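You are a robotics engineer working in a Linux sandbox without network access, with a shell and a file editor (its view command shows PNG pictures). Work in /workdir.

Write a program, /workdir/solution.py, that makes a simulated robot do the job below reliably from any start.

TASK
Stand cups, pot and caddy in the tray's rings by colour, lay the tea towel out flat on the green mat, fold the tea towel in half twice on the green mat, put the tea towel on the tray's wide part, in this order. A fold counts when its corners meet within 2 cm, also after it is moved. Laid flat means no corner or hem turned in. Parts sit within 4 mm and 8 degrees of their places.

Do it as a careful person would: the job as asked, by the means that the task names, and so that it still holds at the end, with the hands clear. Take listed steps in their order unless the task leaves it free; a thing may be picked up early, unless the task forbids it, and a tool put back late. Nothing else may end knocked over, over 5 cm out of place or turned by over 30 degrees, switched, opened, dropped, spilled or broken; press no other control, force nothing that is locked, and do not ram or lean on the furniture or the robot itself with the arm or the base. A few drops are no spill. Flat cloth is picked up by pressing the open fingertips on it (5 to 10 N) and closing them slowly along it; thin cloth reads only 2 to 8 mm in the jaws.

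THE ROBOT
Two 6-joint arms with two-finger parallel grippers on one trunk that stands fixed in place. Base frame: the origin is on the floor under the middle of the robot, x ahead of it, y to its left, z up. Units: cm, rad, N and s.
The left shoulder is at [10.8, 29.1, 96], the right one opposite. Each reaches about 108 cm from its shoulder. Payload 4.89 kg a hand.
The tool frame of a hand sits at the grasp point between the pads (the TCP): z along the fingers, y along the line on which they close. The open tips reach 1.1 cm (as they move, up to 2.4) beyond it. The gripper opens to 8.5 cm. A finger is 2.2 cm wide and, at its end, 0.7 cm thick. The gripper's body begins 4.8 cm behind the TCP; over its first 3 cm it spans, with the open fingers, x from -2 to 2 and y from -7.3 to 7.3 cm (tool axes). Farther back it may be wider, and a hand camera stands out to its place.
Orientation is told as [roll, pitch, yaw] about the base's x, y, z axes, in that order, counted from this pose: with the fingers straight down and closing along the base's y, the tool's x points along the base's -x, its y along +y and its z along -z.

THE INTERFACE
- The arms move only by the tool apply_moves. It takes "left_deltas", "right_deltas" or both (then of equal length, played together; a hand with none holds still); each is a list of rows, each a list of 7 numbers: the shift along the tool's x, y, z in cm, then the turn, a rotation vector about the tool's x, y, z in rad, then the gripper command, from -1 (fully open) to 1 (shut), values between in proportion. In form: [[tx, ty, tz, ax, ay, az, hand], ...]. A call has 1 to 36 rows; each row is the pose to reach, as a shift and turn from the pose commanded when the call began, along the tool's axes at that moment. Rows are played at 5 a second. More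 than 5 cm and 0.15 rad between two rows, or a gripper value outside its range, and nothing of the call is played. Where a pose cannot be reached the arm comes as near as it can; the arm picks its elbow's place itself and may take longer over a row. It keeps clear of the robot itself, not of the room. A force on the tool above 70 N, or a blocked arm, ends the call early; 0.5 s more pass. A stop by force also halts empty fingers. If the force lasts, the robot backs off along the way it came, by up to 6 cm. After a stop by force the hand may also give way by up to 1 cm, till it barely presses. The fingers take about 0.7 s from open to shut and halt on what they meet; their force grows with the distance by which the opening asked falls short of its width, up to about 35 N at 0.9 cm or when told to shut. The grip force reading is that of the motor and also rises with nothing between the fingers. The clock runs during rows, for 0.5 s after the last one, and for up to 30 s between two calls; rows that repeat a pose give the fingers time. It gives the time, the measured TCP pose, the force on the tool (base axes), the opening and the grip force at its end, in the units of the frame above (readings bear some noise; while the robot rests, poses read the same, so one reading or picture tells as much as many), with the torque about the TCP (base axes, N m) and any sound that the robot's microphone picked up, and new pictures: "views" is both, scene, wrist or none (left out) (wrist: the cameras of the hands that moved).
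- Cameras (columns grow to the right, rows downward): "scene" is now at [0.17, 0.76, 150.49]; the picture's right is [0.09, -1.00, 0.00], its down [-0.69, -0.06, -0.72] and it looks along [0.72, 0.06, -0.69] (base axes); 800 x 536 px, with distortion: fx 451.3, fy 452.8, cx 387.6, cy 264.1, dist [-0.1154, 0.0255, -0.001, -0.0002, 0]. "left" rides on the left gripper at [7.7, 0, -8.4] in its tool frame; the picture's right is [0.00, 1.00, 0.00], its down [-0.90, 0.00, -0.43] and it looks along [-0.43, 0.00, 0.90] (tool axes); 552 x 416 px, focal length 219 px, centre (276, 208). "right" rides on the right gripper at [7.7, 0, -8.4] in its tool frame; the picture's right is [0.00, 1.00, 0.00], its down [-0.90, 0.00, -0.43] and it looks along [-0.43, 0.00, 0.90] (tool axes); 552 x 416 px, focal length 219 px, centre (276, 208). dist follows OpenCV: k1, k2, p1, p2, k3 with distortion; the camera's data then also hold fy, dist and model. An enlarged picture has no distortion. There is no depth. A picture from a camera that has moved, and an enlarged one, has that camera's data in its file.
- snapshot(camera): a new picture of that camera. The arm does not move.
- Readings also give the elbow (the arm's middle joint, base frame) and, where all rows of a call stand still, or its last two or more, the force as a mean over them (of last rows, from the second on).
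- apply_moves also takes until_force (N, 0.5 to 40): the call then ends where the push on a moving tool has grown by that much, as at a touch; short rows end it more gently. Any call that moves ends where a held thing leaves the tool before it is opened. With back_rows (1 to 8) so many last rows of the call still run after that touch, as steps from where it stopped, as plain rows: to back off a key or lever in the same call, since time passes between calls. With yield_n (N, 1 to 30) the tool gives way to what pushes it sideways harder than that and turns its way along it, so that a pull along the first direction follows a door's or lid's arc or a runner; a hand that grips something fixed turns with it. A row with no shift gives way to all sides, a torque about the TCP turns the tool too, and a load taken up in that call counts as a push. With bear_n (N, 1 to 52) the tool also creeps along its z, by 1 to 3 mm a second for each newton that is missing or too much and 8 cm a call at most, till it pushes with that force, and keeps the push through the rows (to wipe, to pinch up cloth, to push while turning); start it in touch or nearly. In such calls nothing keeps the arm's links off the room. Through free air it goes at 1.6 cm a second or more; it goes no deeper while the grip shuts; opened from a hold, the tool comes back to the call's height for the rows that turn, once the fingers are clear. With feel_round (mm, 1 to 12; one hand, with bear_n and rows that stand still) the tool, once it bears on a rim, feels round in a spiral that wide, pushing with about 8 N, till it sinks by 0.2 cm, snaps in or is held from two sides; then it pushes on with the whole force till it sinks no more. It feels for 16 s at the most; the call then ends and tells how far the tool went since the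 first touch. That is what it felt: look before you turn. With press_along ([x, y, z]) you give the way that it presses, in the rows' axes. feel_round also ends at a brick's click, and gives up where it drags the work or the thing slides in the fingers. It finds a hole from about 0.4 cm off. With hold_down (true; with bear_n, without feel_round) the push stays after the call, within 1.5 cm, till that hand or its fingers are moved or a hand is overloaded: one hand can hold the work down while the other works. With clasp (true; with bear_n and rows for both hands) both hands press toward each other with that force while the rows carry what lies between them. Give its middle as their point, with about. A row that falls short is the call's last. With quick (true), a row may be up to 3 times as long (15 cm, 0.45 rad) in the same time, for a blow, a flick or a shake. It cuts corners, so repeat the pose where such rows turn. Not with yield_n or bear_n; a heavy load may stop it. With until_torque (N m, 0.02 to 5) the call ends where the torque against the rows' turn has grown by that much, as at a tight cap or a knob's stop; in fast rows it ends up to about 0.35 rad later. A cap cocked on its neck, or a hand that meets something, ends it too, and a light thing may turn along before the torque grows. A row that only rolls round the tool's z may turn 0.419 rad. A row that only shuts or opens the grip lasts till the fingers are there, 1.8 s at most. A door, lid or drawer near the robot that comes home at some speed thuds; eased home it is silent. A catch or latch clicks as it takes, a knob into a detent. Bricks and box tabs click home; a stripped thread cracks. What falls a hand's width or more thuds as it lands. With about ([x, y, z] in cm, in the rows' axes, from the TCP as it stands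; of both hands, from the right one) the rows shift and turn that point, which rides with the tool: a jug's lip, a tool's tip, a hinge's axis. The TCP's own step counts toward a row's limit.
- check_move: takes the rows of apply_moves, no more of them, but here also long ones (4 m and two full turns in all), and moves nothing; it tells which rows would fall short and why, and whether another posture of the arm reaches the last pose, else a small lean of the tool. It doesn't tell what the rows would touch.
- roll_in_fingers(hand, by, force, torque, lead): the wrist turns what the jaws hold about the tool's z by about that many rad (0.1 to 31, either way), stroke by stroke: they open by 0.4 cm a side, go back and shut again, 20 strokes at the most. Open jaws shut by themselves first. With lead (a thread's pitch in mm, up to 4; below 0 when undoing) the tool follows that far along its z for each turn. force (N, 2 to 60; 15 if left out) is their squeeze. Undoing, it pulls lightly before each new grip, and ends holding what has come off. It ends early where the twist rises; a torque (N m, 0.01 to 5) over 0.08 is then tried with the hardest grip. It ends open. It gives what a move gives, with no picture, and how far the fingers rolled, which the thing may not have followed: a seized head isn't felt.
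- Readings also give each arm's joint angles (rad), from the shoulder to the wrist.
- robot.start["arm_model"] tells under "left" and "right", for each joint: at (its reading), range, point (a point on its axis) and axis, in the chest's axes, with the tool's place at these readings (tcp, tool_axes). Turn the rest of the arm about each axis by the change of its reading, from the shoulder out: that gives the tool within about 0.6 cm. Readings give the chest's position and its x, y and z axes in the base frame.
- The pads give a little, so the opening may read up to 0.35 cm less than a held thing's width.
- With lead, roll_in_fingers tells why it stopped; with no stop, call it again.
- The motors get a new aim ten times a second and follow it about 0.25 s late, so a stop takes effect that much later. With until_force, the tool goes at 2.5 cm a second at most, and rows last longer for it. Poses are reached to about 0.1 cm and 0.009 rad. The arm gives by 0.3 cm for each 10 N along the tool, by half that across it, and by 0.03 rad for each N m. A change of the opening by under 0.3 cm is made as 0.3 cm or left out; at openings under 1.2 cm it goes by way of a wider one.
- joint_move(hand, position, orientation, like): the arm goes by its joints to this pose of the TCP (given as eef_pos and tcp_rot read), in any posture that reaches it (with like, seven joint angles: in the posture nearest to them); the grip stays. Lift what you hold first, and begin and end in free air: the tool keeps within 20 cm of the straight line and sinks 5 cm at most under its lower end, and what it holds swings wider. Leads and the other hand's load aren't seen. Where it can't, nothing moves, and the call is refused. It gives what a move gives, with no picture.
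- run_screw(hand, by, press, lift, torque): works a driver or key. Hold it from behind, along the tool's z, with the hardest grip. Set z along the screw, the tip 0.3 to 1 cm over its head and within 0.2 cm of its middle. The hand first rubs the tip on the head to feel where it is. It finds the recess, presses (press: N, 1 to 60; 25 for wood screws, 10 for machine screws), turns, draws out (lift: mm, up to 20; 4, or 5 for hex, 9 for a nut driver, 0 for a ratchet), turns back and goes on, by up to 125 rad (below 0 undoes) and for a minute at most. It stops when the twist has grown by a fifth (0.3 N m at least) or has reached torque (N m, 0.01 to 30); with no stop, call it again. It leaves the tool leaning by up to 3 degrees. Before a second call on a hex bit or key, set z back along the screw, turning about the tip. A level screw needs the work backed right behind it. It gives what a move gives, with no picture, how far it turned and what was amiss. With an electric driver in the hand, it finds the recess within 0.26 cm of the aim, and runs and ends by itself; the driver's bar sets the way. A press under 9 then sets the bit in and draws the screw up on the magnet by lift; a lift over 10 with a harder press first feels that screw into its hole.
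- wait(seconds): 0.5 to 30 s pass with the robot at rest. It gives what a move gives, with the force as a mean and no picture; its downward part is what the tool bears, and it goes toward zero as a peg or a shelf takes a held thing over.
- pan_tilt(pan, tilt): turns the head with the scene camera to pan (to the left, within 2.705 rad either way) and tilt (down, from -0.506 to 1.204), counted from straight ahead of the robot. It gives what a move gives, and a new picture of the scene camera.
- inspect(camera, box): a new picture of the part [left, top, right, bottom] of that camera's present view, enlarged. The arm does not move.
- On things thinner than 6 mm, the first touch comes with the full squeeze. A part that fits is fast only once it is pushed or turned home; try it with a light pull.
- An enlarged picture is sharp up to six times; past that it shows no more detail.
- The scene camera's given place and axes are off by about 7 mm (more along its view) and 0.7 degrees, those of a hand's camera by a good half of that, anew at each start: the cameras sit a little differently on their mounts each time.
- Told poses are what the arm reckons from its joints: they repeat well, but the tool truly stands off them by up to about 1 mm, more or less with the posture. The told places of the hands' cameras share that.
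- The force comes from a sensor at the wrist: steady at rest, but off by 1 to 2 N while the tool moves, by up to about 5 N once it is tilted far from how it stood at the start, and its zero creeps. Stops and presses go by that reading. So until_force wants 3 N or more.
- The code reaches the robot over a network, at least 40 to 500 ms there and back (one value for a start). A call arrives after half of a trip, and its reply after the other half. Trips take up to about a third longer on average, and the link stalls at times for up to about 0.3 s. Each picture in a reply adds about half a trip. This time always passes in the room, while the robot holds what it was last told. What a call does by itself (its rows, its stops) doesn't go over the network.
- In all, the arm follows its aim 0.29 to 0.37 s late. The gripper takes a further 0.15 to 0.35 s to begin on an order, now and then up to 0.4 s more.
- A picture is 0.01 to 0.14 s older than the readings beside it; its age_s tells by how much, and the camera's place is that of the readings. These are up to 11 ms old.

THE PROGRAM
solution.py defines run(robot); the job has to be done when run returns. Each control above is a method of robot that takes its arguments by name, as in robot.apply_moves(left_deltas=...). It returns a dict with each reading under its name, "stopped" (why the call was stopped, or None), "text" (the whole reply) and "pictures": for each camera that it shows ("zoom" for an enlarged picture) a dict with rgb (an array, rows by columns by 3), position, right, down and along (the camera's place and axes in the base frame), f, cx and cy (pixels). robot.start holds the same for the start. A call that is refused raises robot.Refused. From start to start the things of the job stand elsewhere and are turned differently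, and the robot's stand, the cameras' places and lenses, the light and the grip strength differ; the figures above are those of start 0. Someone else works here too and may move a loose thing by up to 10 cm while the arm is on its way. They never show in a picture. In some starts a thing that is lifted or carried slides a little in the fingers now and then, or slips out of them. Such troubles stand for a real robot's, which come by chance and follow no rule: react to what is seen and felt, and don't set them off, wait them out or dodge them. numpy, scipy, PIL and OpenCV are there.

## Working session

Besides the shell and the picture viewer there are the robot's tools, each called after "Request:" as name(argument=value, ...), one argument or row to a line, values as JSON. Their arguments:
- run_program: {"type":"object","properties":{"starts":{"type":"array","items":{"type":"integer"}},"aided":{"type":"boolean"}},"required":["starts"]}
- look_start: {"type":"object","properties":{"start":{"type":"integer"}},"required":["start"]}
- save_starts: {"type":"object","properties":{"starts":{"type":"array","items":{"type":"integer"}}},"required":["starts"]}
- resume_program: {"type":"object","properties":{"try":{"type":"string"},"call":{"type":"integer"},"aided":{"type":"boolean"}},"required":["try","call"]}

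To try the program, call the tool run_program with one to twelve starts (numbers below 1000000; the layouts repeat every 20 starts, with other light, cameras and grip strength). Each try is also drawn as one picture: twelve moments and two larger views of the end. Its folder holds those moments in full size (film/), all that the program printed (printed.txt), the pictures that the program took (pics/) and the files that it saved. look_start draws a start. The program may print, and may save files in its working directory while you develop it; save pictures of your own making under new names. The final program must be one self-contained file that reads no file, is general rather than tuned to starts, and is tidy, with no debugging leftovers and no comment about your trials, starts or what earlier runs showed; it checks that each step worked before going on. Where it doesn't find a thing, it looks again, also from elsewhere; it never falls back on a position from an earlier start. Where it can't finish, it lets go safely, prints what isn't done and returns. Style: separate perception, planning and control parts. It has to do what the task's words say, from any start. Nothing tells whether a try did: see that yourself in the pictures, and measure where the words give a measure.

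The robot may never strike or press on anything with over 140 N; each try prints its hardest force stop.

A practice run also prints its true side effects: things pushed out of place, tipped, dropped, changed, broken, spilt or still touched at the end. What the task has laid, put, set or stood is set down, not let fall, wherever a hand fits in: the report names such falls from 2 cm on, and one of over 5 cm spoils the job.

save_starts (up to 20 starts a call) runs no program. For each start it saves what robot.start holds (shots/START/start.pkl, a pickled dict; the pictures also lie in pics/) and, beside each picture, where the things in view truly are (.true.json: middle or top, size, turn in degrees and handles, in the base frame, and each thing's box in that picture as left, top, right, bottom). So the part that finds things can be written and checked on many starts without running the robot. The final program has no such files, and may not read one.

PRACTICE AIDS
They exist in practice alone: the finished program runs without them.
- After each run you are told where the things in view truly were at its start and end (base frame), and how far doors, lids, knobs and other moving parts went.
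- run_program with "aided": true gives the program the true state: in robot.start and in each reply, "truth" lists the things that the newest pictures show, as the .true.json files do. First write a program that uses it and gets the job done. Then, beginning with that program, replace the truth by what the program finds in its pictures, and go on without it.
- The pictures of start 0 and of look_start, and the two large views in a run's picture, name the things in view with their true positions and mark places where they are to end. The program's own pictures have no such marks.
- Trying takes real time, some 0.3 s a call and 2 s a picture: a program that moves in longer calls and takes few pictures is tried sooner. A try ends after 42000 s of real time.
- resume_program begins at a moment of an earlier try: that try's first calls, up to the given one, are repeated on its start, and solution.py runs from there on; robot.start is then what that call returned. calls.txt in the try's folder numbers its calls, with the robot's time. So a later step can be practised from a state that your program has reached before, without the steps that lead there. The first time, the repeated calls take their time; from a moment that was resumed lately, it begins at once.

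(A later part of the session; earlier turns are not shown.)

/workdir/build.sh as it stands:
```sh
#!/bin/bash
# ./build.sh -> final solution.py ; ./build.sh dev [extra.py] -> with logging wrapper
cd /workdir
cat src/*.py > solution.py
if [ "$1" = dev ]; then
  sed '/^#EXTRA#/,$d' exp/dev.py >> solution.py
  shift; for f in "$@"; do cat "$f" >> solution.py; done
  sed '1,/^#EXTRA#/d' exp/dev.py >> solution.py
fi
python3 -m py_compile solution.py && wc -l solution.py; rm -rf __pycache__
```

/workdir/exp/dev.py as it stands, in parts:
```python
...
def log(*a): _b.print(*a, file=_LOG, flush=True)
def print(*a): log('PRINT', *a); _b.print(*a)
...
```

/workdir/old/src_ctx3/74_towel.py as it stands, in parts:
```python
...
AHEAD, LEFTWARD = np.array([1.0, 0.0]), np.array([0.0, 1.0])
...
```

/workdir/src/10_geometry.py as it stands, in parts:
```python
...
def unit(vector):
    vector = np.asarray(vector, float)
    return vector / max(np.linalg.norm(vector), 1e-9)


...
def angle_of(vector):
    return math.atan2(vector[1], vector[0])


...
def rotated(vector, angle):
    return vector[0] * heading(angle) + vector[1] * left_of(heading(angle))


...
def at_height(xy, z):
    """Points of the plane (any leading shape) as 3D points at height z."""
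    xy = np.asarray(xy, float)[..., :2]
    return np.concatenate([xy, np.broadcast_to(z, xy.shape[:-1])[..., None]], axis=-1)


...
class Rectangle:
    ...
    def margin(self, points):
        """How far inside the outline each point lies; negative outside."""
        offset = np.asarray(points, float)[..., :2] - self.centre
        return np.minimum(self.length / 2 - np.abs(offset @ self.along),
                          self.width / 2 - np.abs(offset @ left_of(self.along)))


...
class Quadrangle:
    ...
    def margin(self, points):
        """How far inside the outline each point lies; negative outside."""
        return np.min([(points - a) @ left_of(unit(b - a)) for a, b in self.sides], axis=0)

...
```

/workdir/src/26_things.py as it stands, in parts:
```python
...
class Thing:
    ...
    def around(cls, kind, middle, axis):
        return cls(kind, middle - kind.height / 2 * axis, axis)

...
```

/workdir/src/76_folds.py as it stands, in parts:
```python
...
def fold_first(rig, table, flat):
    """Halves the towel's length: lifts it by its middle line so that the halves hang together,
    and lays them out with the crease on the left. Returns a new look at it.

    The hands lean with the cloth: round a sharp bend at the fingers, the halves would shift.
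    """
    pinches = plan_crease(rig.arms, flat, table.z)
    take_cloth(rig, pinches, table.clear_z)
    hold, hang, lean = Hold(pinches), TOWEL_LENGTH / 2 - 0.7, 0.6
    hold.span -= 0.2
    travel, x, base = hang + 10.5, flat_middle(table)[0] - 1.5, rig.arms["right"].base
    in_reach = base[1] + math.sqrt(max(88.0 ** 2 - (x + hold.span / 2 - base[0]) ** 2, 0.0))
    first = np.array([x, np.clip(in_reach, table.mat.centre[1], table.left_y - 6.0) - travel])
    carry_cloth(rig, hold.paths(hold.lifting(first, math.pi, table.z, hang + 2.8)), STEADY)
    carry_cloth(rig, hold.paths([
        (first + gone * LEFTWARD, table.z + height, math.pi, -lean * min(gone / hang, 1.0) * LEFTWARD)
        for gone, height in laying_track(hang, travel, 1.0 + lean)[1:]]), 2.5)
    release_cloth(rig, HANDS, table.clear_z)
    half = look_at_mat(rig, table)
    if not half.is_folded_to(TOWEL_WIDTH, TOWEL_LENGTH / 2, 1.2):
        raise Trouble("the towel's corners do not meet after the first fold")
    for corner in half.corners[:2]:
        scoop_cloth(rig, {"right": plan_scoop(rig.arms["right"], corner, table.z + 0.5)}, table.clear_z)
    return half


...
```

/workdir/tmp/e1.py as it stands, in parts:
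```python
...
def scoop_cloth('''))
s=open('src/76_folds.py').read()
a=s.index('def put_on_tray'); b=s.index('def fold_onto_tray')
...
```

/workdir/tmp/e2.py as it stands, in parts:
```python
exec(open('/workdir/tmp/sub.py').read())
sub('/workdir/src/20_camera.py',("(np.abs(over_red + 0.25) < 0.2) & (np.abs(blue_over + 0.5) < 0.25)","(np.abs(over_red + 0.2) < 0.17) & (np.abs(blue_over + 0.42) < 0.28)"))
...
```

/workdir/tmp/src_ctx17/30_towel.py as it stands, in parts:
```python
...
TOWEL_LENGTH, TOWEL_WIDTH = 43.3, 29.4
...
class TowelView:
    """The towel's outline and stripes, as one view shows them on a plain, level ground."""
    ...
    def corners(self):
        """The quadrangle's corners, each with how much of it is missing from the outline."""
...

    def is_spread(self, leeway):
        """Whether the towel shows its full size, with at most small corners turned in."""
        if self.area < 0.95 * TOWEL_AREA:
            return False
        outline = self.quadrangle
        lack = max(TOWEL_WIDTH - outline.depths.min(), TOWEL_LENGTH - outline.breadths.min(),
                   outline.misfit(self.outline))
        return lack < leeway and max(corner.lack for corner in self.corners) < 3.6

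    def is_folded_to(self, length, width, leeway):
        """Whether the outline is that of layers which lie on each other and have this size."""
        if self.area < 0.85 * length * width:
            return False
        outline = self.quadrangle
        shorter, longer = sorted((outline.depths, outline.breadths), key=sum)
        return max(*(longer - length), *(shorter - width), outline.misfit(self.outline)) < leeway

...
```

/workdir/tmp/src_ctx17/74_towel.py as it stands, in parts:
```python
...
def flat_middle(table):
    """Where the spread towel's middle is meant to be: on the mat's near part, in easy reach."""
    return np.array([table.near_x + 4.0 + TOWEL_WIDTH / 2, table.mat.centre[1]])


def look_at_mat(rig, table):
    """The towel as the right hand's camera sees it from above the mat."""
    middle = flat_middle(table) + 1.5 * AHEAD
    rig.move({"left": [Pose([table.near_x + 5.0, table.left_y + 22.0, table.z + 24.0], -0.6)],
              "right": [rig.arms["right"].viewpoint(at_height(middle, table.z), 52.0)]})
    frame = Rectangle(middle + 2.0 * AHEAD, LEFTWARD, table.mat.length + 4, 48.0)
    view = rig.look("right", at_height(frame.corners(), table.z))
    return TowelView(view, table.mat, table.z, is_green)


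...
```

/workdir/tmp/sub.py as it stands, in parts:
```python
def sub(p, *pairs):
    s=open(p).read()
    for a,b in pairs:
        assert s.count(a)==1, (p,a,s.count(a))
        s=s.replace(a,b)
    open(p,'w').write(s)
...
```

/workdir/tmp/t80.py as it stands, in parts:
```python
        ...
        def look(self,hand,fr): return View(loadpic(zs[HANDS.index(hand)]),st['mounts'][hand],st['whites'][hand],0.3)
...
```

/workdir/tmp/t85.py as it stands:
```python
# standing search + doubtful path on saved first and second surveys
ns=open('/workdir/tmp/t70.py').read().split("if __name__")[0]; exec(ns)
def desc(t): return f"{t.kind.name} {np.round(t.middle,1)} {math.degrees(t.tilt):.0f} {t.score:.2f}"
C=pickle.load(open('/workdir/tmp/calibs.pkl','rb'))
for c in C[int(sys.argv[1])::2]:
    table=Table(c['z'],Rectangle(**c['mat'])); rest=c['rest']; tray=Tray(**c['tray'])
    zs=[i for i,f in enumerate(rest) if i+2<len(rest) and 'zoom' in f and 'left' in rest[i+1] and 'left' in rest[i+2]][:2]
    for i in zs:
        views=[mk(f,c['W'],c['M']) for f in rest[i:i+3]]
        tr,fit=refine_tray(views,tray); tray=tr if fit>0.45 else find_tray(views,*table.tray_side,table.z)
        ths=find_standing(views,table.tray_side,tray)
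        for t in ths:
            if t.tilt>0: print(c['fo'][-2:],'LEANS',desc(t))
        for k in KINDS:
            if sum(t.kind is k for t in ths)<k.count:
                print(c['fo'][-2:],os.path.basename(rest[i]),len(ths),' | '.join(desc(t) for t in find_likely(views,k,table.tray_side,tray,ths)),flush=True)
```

```bash
cd /workdir; cat > tmp/t97.py <<'EOF'
import sys,re,glob,ast,numpy as np
np.set_printoptions(precision=1,suppress=True,linewidth=200)
for d in sorted(sum((glob.glob(f'/workdir/runs/{r}*') for r in sys.argv[1:]),[])):
    try: L=open(d+'/log.txt').read().split('\n')
    except: continue
    prev=None; pend=False
    for l in L:
        m=re.search(r'pic right towel (\[\[.*?\]\]) ([\d.]+) ([\d.]+)',l)
        if m:
            c=np.array(ast.literal_eval(m[1])); o=np.argsort([np.arctan2(*(p[:2]-c[:,:2].mean(0))[::-1]) for p in c]); c=c[o]
            if pend and (max(prev[:,2].max(),c[:,2].max())>72.55):
                print(d[-11:],'z',prev[:,2]-72,'->',c[:,2]-72,'moved',np.linalg.norm((c-prev)[:,:2],axis=1),'lack',lk)
            prev=c; pend=False
        m=re.search(r'lack (\[.*?\])',l)
        if m: lk=m[1]
        if 'STAGE smooth_corners' in l: pend=True
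EOF
python3 tmp/t97.py 038 041; sed -n 262,281p runs/041_start76/log.txt | cut -c1-260
```

```text
038_start62 z [0.1 0.1 0.1 2.4] -> [0.1 0.1 0.1 2.2] moved [0.  0.  0.  0.3] lack [0.1 0.5 0.4 0.6]
038_start63 z [2.1 0.1 0.2 1. ] -> [1.7 0.1 0.2 0.9] moved [1.1 0.1 0.  0.1] lack [1.4 0.3 0.3 0.4]
038_start63 z [1.8 0.1 0.3 0.9] -> [1.6 0.1 0.3 0.8] moved [0.1 0.  0.  0.1] lack [0.5 0.3 0.3 0.3]
038_start63 z [0.1 0.9 0.4 1.1] -> [0.1 0.7 0.4 0.8] moved [0.  0.3 0.  0.9] lack [0.3 0.1 0.1 0.9]
038_start63 z [0.1 0.7 0.5 0.8] -> [0.1 0.7 0.4 0.8] moved [0.  0.1 0.  0.1] lack [0.2 0.1 0.2 0.6]
038_start67 z [0.8 0.1 0.1 0.1] -> [0.7 0.1 0.1 0.1] moved [0.1 0.  0.  0. ] lack [0.4 0.1 0.5 0.4]
038_start69 z [0.1 0.3 0.1 1.2] -> [0.1 0.2 0.1 1.1] moved [0.1 0.  0.  0.1] lack [0.4 0.1 0.3 0.1]
041_start76 z [1.7 0.2 0.1 0.5] -> [1.5 0.1 0.1 0.4] moved [0.2 0.  0.  0. ] lack [0.8 0.4 0.4 0. ]
041_start78 z [0.7 0.1 0.1 0.2] -> [0.6 0.1 0.1 0.2] moved [0.1 0.  0.  0. ] lack [0.2 0.4 0.3 0.3]
041_start78 z [0.7 0.7 0.7 0.1] -> [0.7 0.7 0.6 0.1] moved [0. 0. 0. 0.] lack [0.2 0.1 0.1 0.3]
041_start78 z [0.7 0.1 0.8 0.5] -> [0.7 0.1 0.7 0.5] moved [0.  0.1 0.  0. ] lack [0.6 0.  0.3 0.2]
041_start78 z [0.4 2.2 0.1 0.1] -> [0.4 1.4 0.1 0.1] moved [0.  1.5 0.1 0. ] lack [0.1 0.9 0.3 0.4]
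041_start78 z [0.4 1.4 0.1 0.1] -> [0.4 1.4 0.1 0.1] moved [0. 0. 0. 0.] lack [ 0.1 -0.2  0.3  0.5]
041_start83 z [0.1 0.1 0.6 0.1] -> [0.1 0.1 0.6 0.1] moved [0.1 0.  0.  0. ] lack [ 0.3  0.4 -0.   0.3]
180 real 1276 t 410.6 n6 l [65.09, 4.16, 74.64] [-0.01 -0.   -0.  ] F[0.4, -0.4, 0.3] w3.48 g0.0 r [65.64, -34.29, 74.64] [ 0.  0. -0.] F[0.0, -0.3, 0.1] w3.57 g0.0 
181 real 1291 t 413.9 n13 l [59.05, 4.03, 74.45] [0.   0.   0.01] F[2.8, -0.4, 3.9] w3.48 g0.4 r [58.99, -34.24, 74.41] [ 0.   -0.01 -0.  ] F[2.1, -0.4, 3.5] w3.57 g0.6 
182 real 1296 t 415.8 n6 l [58.92, 4.09, 84.76] [0.   0.   0.01] F[0.7, -0.7, -0.5] w3.48 g0.1 r [58.95, -34.26, 84.75] [ 0. -0. -0.] F[0.2, -0.2, -0.7] w3.57 g0.1 
183 real 1298 t 418.4 n10 l [57.91, 33.72, 95.96] [-0.   -0.01 -0.6 ] F[0.4, -0.9, -0.5] w3.48 g0.1 r [68.03, -15.24, 114.01] [0.   0.   0.01] F[0.2, -0.3, -0.5] w3.57 g0.1 
184 pic right towel [[85.3, -36.8, 72.2], [57.0, -35.9, 73.7], [56.4, 7.1, 72.5], [86.0, 6.4, 72.1]] 1.0 73.7
   > look_at_mat top10 area 1298 [ 70.93 -15.  ] d[29.53 29.5 ] b[43.77 43.55] skew 0.3 dir 90 mf 0.2 lack [0.8 0.4 0.4 0. ] SPREAD [28.3 29.6 43.2 43.  52.6 51.3]
STAGE make_neat after call 184
STAGE smooth_corners after call 184
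185 real 1302 t 422.4 n16 l [57.28, 6.44, 77.96] [ 0.01 -0.01  1.03] F[0.5, -0.3, 0.8] w3.48 g0.1 r [57.22, -36.1, 78.11] [ 0.    0.   -1.24] F[0.2, -0.3, -0.3] w3.57 g0.0 
186 real 1305 t 424.3 n6 l [57.39, 6.32, 75.07] [0.   0.   1.03] F[0.5, -0.7, 0.5] w3.48 g0.0 r [57.22, -36.16, 74.98] [ 0.    0.   -1.24] F[0.0, -0.4, -0.4] w3.57 g0.1 
187 real 1320 t 428.2 n16 l [54.84, 7.88, 74.55] [0.   0.   1.04] F[0.6, -0.1, 0.4] w3.48 g0.1 r [54.38, -37.16, 74.61] [ 0.    0.   -1.23] F[0.0, -0.2, -0.3] w3.57 g0.1 
188 real 1325 t 430.0 n6 l [54.81, 7.9, 84.96] [0.   0.   1.04] F[0.5, 0.0, -1.3] w3.48 g0.2 r [54.32, -37.14, 84.94] [ 0.    0.   -1.23] F[0.1, -0.7, -0.9] w3.57 g0.1 
189 real 1329 t 434.9 n21 l [85.34, 5.57, 78.24] [ 0.    0.   -0.45] F[0.6, -0.4, 0.2] w3.48 g0.1 r [84.5, -36.55, 78.12] [-0.    0.01  1.09] F[0.3, -0.4, -0.1] w3.57 g0.1 
190 real 1333 t 436.8 n6 l [85.35, 5.59, 74.98] [ 0.    0.   -0.45] F[0.8, -0.5, 0.2] w3.48 g0.1 r [84.42, -36.56, 75.09] [0.   0.   1.09] F[0.2, -0.1, 0.1] w3.57 g0.1 
191 real 1344 t 440.6 n16 l [86.57, 8.23, 74.57] [-0.01 -0.   -0.45] F[1.0, -0.3, 0.2] w3.48 g0.0 r [87.07, -37.83, 74.57] [-0.   -0.    1.09] F[-0.1, -0.6, 0.1] w3.57 g0.1 
192 real 1348 t 442.5 n6 l [86.56, 8.27, 84.94] [-0.01 -0.   -0.45] F[0.7, -0.5, -0.1] w3.48 g0.0 r [87.06, -37.81, 85.0] [-0.01 -0.01  1.09] F[0.4, -0.3, -0.7] w3.57 g0.1 
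193 real 1350 t 445.3 n11 l [57.77, 33.71, 95.89] [ 0.   -0.01 -0.6 ] F[0.8, -0.4, -0.2] w3.48 g0.1 r [68.09, -15.37, 114.01] [-0. -0.  0.] F[0.1, -0.4, -0.8] w3.57 g0.1 
194 pic right towel [[85.3, -36.8, 72.1], [56.8, -36.0, 73.5], [56.4, 7.1, 72.4], [86.0, 6.4, 72.1]] 1.0 73.5
   > look_at_mat top11 area 1298 [ 70.94 -15.  ] d[29.51 29.5 ] b[43.79 43.56] skew 0.4 dir 90 mf 0.2 lack [0.6 0.5 0.3 0. ] SPREAD [28.5 29.6 43.2 43.1 52.6 51.5]
   > lay_flat FLAT ([[85.3, -36.8, 72.1], [56.8, -36.0, 73.5], [56.4, 7.1, 72.4], [86.0, 6.4, 72.1]], 1.0, 73.5)
```

```bash
cd /workdir; for s in 81 83 76 82; do echo == $s; grep -n "sight_far\|take_hem\|pull_taut" runs/041_start$s/log.txt | tail -5 | cut -c1-200; done; sed -n 272,291p runs/041_start81/log.txt | cut -c1-220
```

```text
== 81
276:   > take_hem (True, [0.23, 0.29])
279:   > pull_taut 18.26575017370154
282:   > sight_far_corner ('left' [72.   10.08] [70.65  9.88] [[57.3, -11.2], [70.7, -11.5], [71.4, -11.0], [57.2, -11.3]]
284:   > sight_far_corner ('right' [ 72.   -11.68] [ 71.23 -11.63] [[57.3, -11.2], [70.7, -11.5], [71.4, -11.0], [57.2, -11.3]]
311:   > take_hem (True, [0.32])
== 83
228:   > take_hem (True, [0.2, 0.26])
231:   > pull_taut 17.690281819654444
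234:   > sight_far_corner ('left' [72.    9.64] [70.95  9.69] [[57.3, -11.1], [70.5, -11.9], [71.1, -11.7], [57.1, -11.0]]
236:   > sight_far_corner ('right' [ 72.   -11.55] [ 71.03 -11.9 ] [[57.2, -11.1], [70.5, -11.9], [71.1, -11.7], [57.1, -11.0]]
263:   > take_hem (True, [0.33])
== 76
318:   > take_hem (True, [0.24, 0.27])
321:   > pull_taut 18.586938243981407
324:   > sight_far_corner ('left' [72.   10.12] [71.05  9.72] [[70.6, -12.0], [57.3, -10.5], [57.2, -10.7], [70.4, -11.7]]
326:   > sight_far_corner ('right' [ 72.   -11.96] [ 70.8  -12.09] [[70.6, -12.0], [57.3, -10.5], [57.2, -10.6], [70.4, -11.7]]
353:   > take_hem (True, [0.33])
== 82
254:   > take_hem (True, [0.22, 0.22])
257:   > pull_taut 17.873638675732007
260:   > sight_far_corner ('left' [74.81  9.53] [73.76  9.63] [[60.1, -11.7], [73.5, -11.9], [73.9, -11.3], [60.1, -11.7]]
262:   > sight_far_corner ('right' [ 74.81 -11.85] [ 73.91 -11.84] [[60.1, -11.7], [73.5, -11.9], [73.9, -11.3], [60.0, -11.7]]
289:   > take_hem (True, [0.37])
190 real 1351 t 466.6 n16 l [45.81, 7.99, 87.21] [ 0.28 -0.21 -1.63] F[-0.2, -0.2, -0.2] w8.53 g0.0 r [45.88, -9.46, 87.24] [-0.28 -0.19  1.62] F[-0.1, 0.2, -0.1] w8.53 g0.1 
191 real 1354 t 470.1 n13 l [49.5, 8.08, 69.74] [ 1.12 -0.1  -1.77] F[1.6, -0.7, -1.6] w8.53 g0.0 r [49.49, -9.65, 69.78] [-1.11 -0.09  1.75] F[-0.3, 2.1, 0.1] w8.53 g0.0 
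192 real 1372 t 474.9 n20 l [49.4, 8.0, 74.78] [ 1.1  -0.1  -1.77] F[2.9, -0.5, -1.8] w8.53 g0.1 r [49.29, -9.56, 74.73] [-1.1  -0.09  1.75] F[0.6, 1.7, -1.2] w8.53 g0.1 
193 real 1396 t 478.3 n13 l [46.81, 8.34, 74.49] [ 0.93 -0.13 -1.74] F[2.4, -0.7, -1.0] w0.23 g6.7 r [46.85, -9.92, 74.5] [-0.93 -0.12  1.73] F[0.2, 1.7, -0.5] w0.29 g7.9 
   > take_hem (True, [0.23, 0.29])
194 real 1410 t 480.3 n6 l [44.63, 8.26, 76.92] [ 0.63 -0.17 -1.7 ] F[1.5, -0.1, -0.5] w0.23 g6.8 r [44.66, -9.93, 76.94] [-0.63 -0.16  1.69] F[0.1, 1.5, -0.5] w0.29 g8.2 
195 real 1429 t 482.4 n17 l [44.65, 8.81, 76.93] [ 0.63 -0.18 -1.7 ] F[1.7, -1.6, -1.1] w0.23 g6.9 r [44.62, -10.46, 76.94] [-0.63 -0.17  1.69] F[0.4, 2.1, -0.7] w0.29 g7.9 stopped in row 8 (left hand): the force on the 
   > pull_taut 18.26575017370154
196 real 1453 t 486.0 n14 l [57.19, 8.65, 85.95] [ 0.02 -0.22 -1.57] F[-0.1, 0.0, 0.1] w0.23 g6.1 r [57.33, -10.14, 85.94] [-0.02 -0.2   1.57] F[-0.5, -0.3, -0.4] w0.29 g7.7 
197 pic left towel [[57.3, -11.2, 87.8], [70.7, -11.5, 72.1], [71.4, -11.0, 72.1], [57.2, -11.3, 87.0]] 0.27 88.1
   > sight_far_corner ('left' [72.   10.08] [70.65  9.88] [[57.3, -11.2], [70.7, -11.5], [71.4, -11.0], [57.2, -11.3]]
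198 pic right towel [[57.3, -11.2, 87.8], [70.7, -11.5, 72.1], [71.4, -11.0, 72.1], [57.2, -11.3, 87.0]] 0.27 88.1
   > sight_far_corner ('right' [ 72.   -11.68] [ 71.23 -11.63] [[57.3, -11.2], [70.7, -11.5], [71.4, -11.0], [57.2, -11.3]]
199 real 1484 t 490.2 n15 l [67.28, 8.62, 75.88] [-0.59 -0.19 -1.45] F[-1.1, 0.1, 0.8] w0.23 g6.4 r [67.94, -10.08, 75.91] [ 0.59 -0.17  1.46] F[-0.5, -1.1, 1.0] w0.29 g7.6 
200 real 1500 t 493.0 n10 l [68.24, 8.6, 76.12] [ 0.   -0.21 -1.57] F[-0.3, 0.2, 0.3] w4.55 g0.1 r [69.02, -10.03, 76.14] [ 0.   -0.2   1.57] F[0.0, -0.2, -0.1] w4.47 g0.0 
201 real 1522 t 497.2 n17 l [72.46, 8.62, 74.66] [ 0.   -0.22 -1.57] F[-0.4, 0.1, 4.2] w4.55 g0.4 r [72.85, -10.08, 74.69] [ 0.   -0.2   1.57] F[-0.6, -0.6, 4.7] w4.52 g0.7 
202 real 1529 t 499.2 n6 l [72.45, 8.6, 84.9] [ 0.   -0.22 -1.57] F[0.2, -0.4, 0.3] w4.55 g0.1 r [72.81, -10.07, 84.85] [ 0.   -0.2   1.57] F[0.1, 0.0, 0.1] w4.47 g0.0 
203 real 1533 t 503.0 n15 l [58.07, 34.05, 96.04] [ 0.    0.   -0.61] F[0.0, -0.2, 0.5] w4.55 g0.2 r [68.17, -14.97, 114.06] [-0. -0. -0.] F[-0.2, -0.2, -0.3] w4.47 g0.0 
204 pic right towel [[71.1, -11.8, 72.7], [70.8, -11.7, 72.1], [71.4, -11.2, 72.1], [69.9, -11.8, 72.8]] 0.26 74.1
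   > look_at_mat top11 area 331 [64.22 -0.48] d[14.87 14.91] b[21.82 21.89] skew 0.8 dir 88 mf 0.1 lack [0.2 0.4 0.3 0.2] SPREAD [0.3 1.6 1.2 0.8 0.7 0.9]
```

```bash
cd /workdir; python3 - <<'EOF'
exec(open('/workdir/tmp/sub.py').read())
sub('src/30_towel.py',
('''    def is_spread(self, leeway):''','''    def compare_corners(self, other):
        """Takes in a view from another side: a corner that stands up may look whole from one."""
        if other.area > 0.9 * self.area:
            for corner, same in zip(self.corners, other.corners):
                corner.lack = max(corner.lack, same.lack)

    def is_spread(self, leeway):'''))
sub('src/74_towel.py',
('''    """The towel as the right hand's camera sees it from above the mat."""
    middle = flat_middle(table) + 1.5 * AHEAD
''','''    """The towel as the right hand's camera sees it from above the mat; once it is spread, the head
    checks its corners too."""
    def seen_by(camera):
        return TowelView(rig.look(camera, at_height(frame.corners(), table.z)), table.mat, table.z, is_green)

    middle = flat_middle(table) + 1.5 * AHEAD
'''),
('''    view = rig.look("right", at_height(frame.corners(), table.z))
    return TowelView(view, table.mat, table.z, is_green)
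''','''    towel = seen_by("right")
    if towel.is_spread(1.0):
        towel.compare_corners(seen_by("scene"))
    return towel
'''))
sub('src/76_folds.py',
('''    if not half.is_folded_to(TOWEL_WIDTH, TOWEL_LENGTH / 2, 1.2):
''','''    if not half.is_folded_to(TOWEL_WIDTH, TOWEL_LENGTH / 2, 1.2) or half.corners[0].lack > 0.75:
'''))
EOF
cat > exp/w2.py <<'EOF'
# logs what the head sees of the corners at each look at a spread or folded towel
def _cstat(tw):
    q = tw.quadrangle; mg = q.margin(tw.outline)
    jut = [-mg[np.linalg.norm(tw.outline - c, axis=1) < 5].min(initial=9) for c in q.corners]
    lacks = []
    for place, following in q.sides:
        ways = np.array([rotated(unit(following - place), a) for a in np.linspace(0.35, 1.22, 30)])
        lacks.append(((tw.outline - place) @ ways.T).min(axis=0).max())
    return f"lack {np.round(lacks, 2).tolist()} jut {np.round(jut, 2).tolist()} skew {q.skew:.1f} d {q.depths} b {q.breadths}"
def _true_corners():
    if 'tea towel' not in TRUTH: return ''
    c = np.array(TRUTH['tea towel']['own_corners']); return c[np.argsort([angle_of(p[:2] - c[:, :2].mean(0)) for p in c])].tolist()
_cc = TowelView.compare_corners
def _cc2(self, other):
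    try: log('   > CORNERS hand', _cstat(self), '| head', _cstat(other), '| true', _true_corners())
    except Exception as e: log('   > CORNERS failed', e)
    return _cc(self, other)
TowelView.compare_corners = _cc2
_lam = look_at_mat
def look_at_mat(rig, table):
    tw = _lam(rig, table)
    try:
        if tw.is_folded_to(TOWEL_WIDTH, TOWEL_LENGTH / 2, 2.5) and (tw.area > 600 or 300 < tw.area < 380):
            v = rig.look('scene', at_height(Rectangle.around(tw.outline).corners(5.0), table.z))
            log('   > FOLDED hand', _cstat(tw), '| head', _cstat(TowelView(v, table.mat, table.z, is_green)), '| true', _true_corners())
        elif 300 < tw.area < 380 and tw.is_folded_to(TOWEL_LENGTH / 2, TOWEL_WIDTH / 2, 2.5):
            v = rig.look('scene', at_height(Rectangle.around(tw.outline).corners(5.0), table.z))
            log('   > FOLDED hand', _cstat(tw), '| head', _cstat(TowelView(v, table.mat, table.z, is_green)), '| true', _true_corners())
    except Exception as e: log('   > FOLDED failed', e)
    return tw
EOF
(timeout 550 python3 tmp/t85.py 0 > tmp/o0.txt 2>&1 &) ; timeout 550 python3 tmp/t85.py 1 > tmp/o1.txt 2>&1; cat tmp/o0.txt tmp/o1.txt | cut -c1-200 | tail -40
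```

```text
22 029_zoom.png 3 pot [59.1 22.7 74.9] 0 0.46 | pot [72.1 56.5 76.3] 97 0.36 | pot [71.8 35.2 76.5] 83 0.34
24 029_zoom.png 3 pot [63.9 17.5 74.9] 0 0.48 | pot [111.7  49.6  75.2] 46 0.46 | pot [74.9 57.  76.6] 63 0.37 | pot [67.6 44.6 74.4] 75 0.33
29 046_zoom.png 3 cup [69.4 28.2 74.8] 83 0.57 | cup [100.2  13.3  75.9] 101 0.52
53 042_zoom.png 3 pot [58.2 22.2 74.9] 0 0.51 | pot [67.9 56.9 75.9] 93 0.41 | pot [65.4 35.5 74.8] 116 0.39
60 047_zoom.png 3 caddy [101.5  31.8  74.9] 91 0.77
62 028_zoom.png 3 pot [71.  56.8 76.1] 94 0.42 | pot [106.8  57.5  75.1] 43 0.40 | pot [78.4 59.3 74.8] 66 0.40 | pot [67.5 44.3 74. ] 97 0.36
62 037_zoom.png 3 pot [59.2 22.7 74.9] 0 0.51 | pot [66.7 57.  76.4] 58 0.47 | pot [97.4 57.4 75.2] 59 0.39 | pot [76.8 27.4 74.8] 116 0.37
26 029_zoom.png 3 pot [77.4 51.7 76.4] 81 0.53 | pot [73.  52.  75.8] 99 0.52 | pot [60.4 14.9 74.8] 0 0.47 | pot [105.9  52.6  74.9] 150 0.40
26 045_zoom.png 3 pot [60.4 14.9 74.8] 0 0.48 | pot [77.4 52.1 75.8] 79 0.48
56 150_zoom.png 2 cup [98.8  8.9 74.1] 89 0.49 | cup [90.9  8.7 75.1] 81 0.38
65 084_zoom.png 3 pot [66.1 52.  75.9] 95 0.48 | pot [72.  53.1 74.8] 60 0.43 | pot [95.4 52.7 74.7] 131 0.38 | pot [81.6 45.7 74.9] 127 0.34
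```

```bash
cd /workdir; ./build.sh dev exp/w2.py
```

```text
3135 solution.py
```

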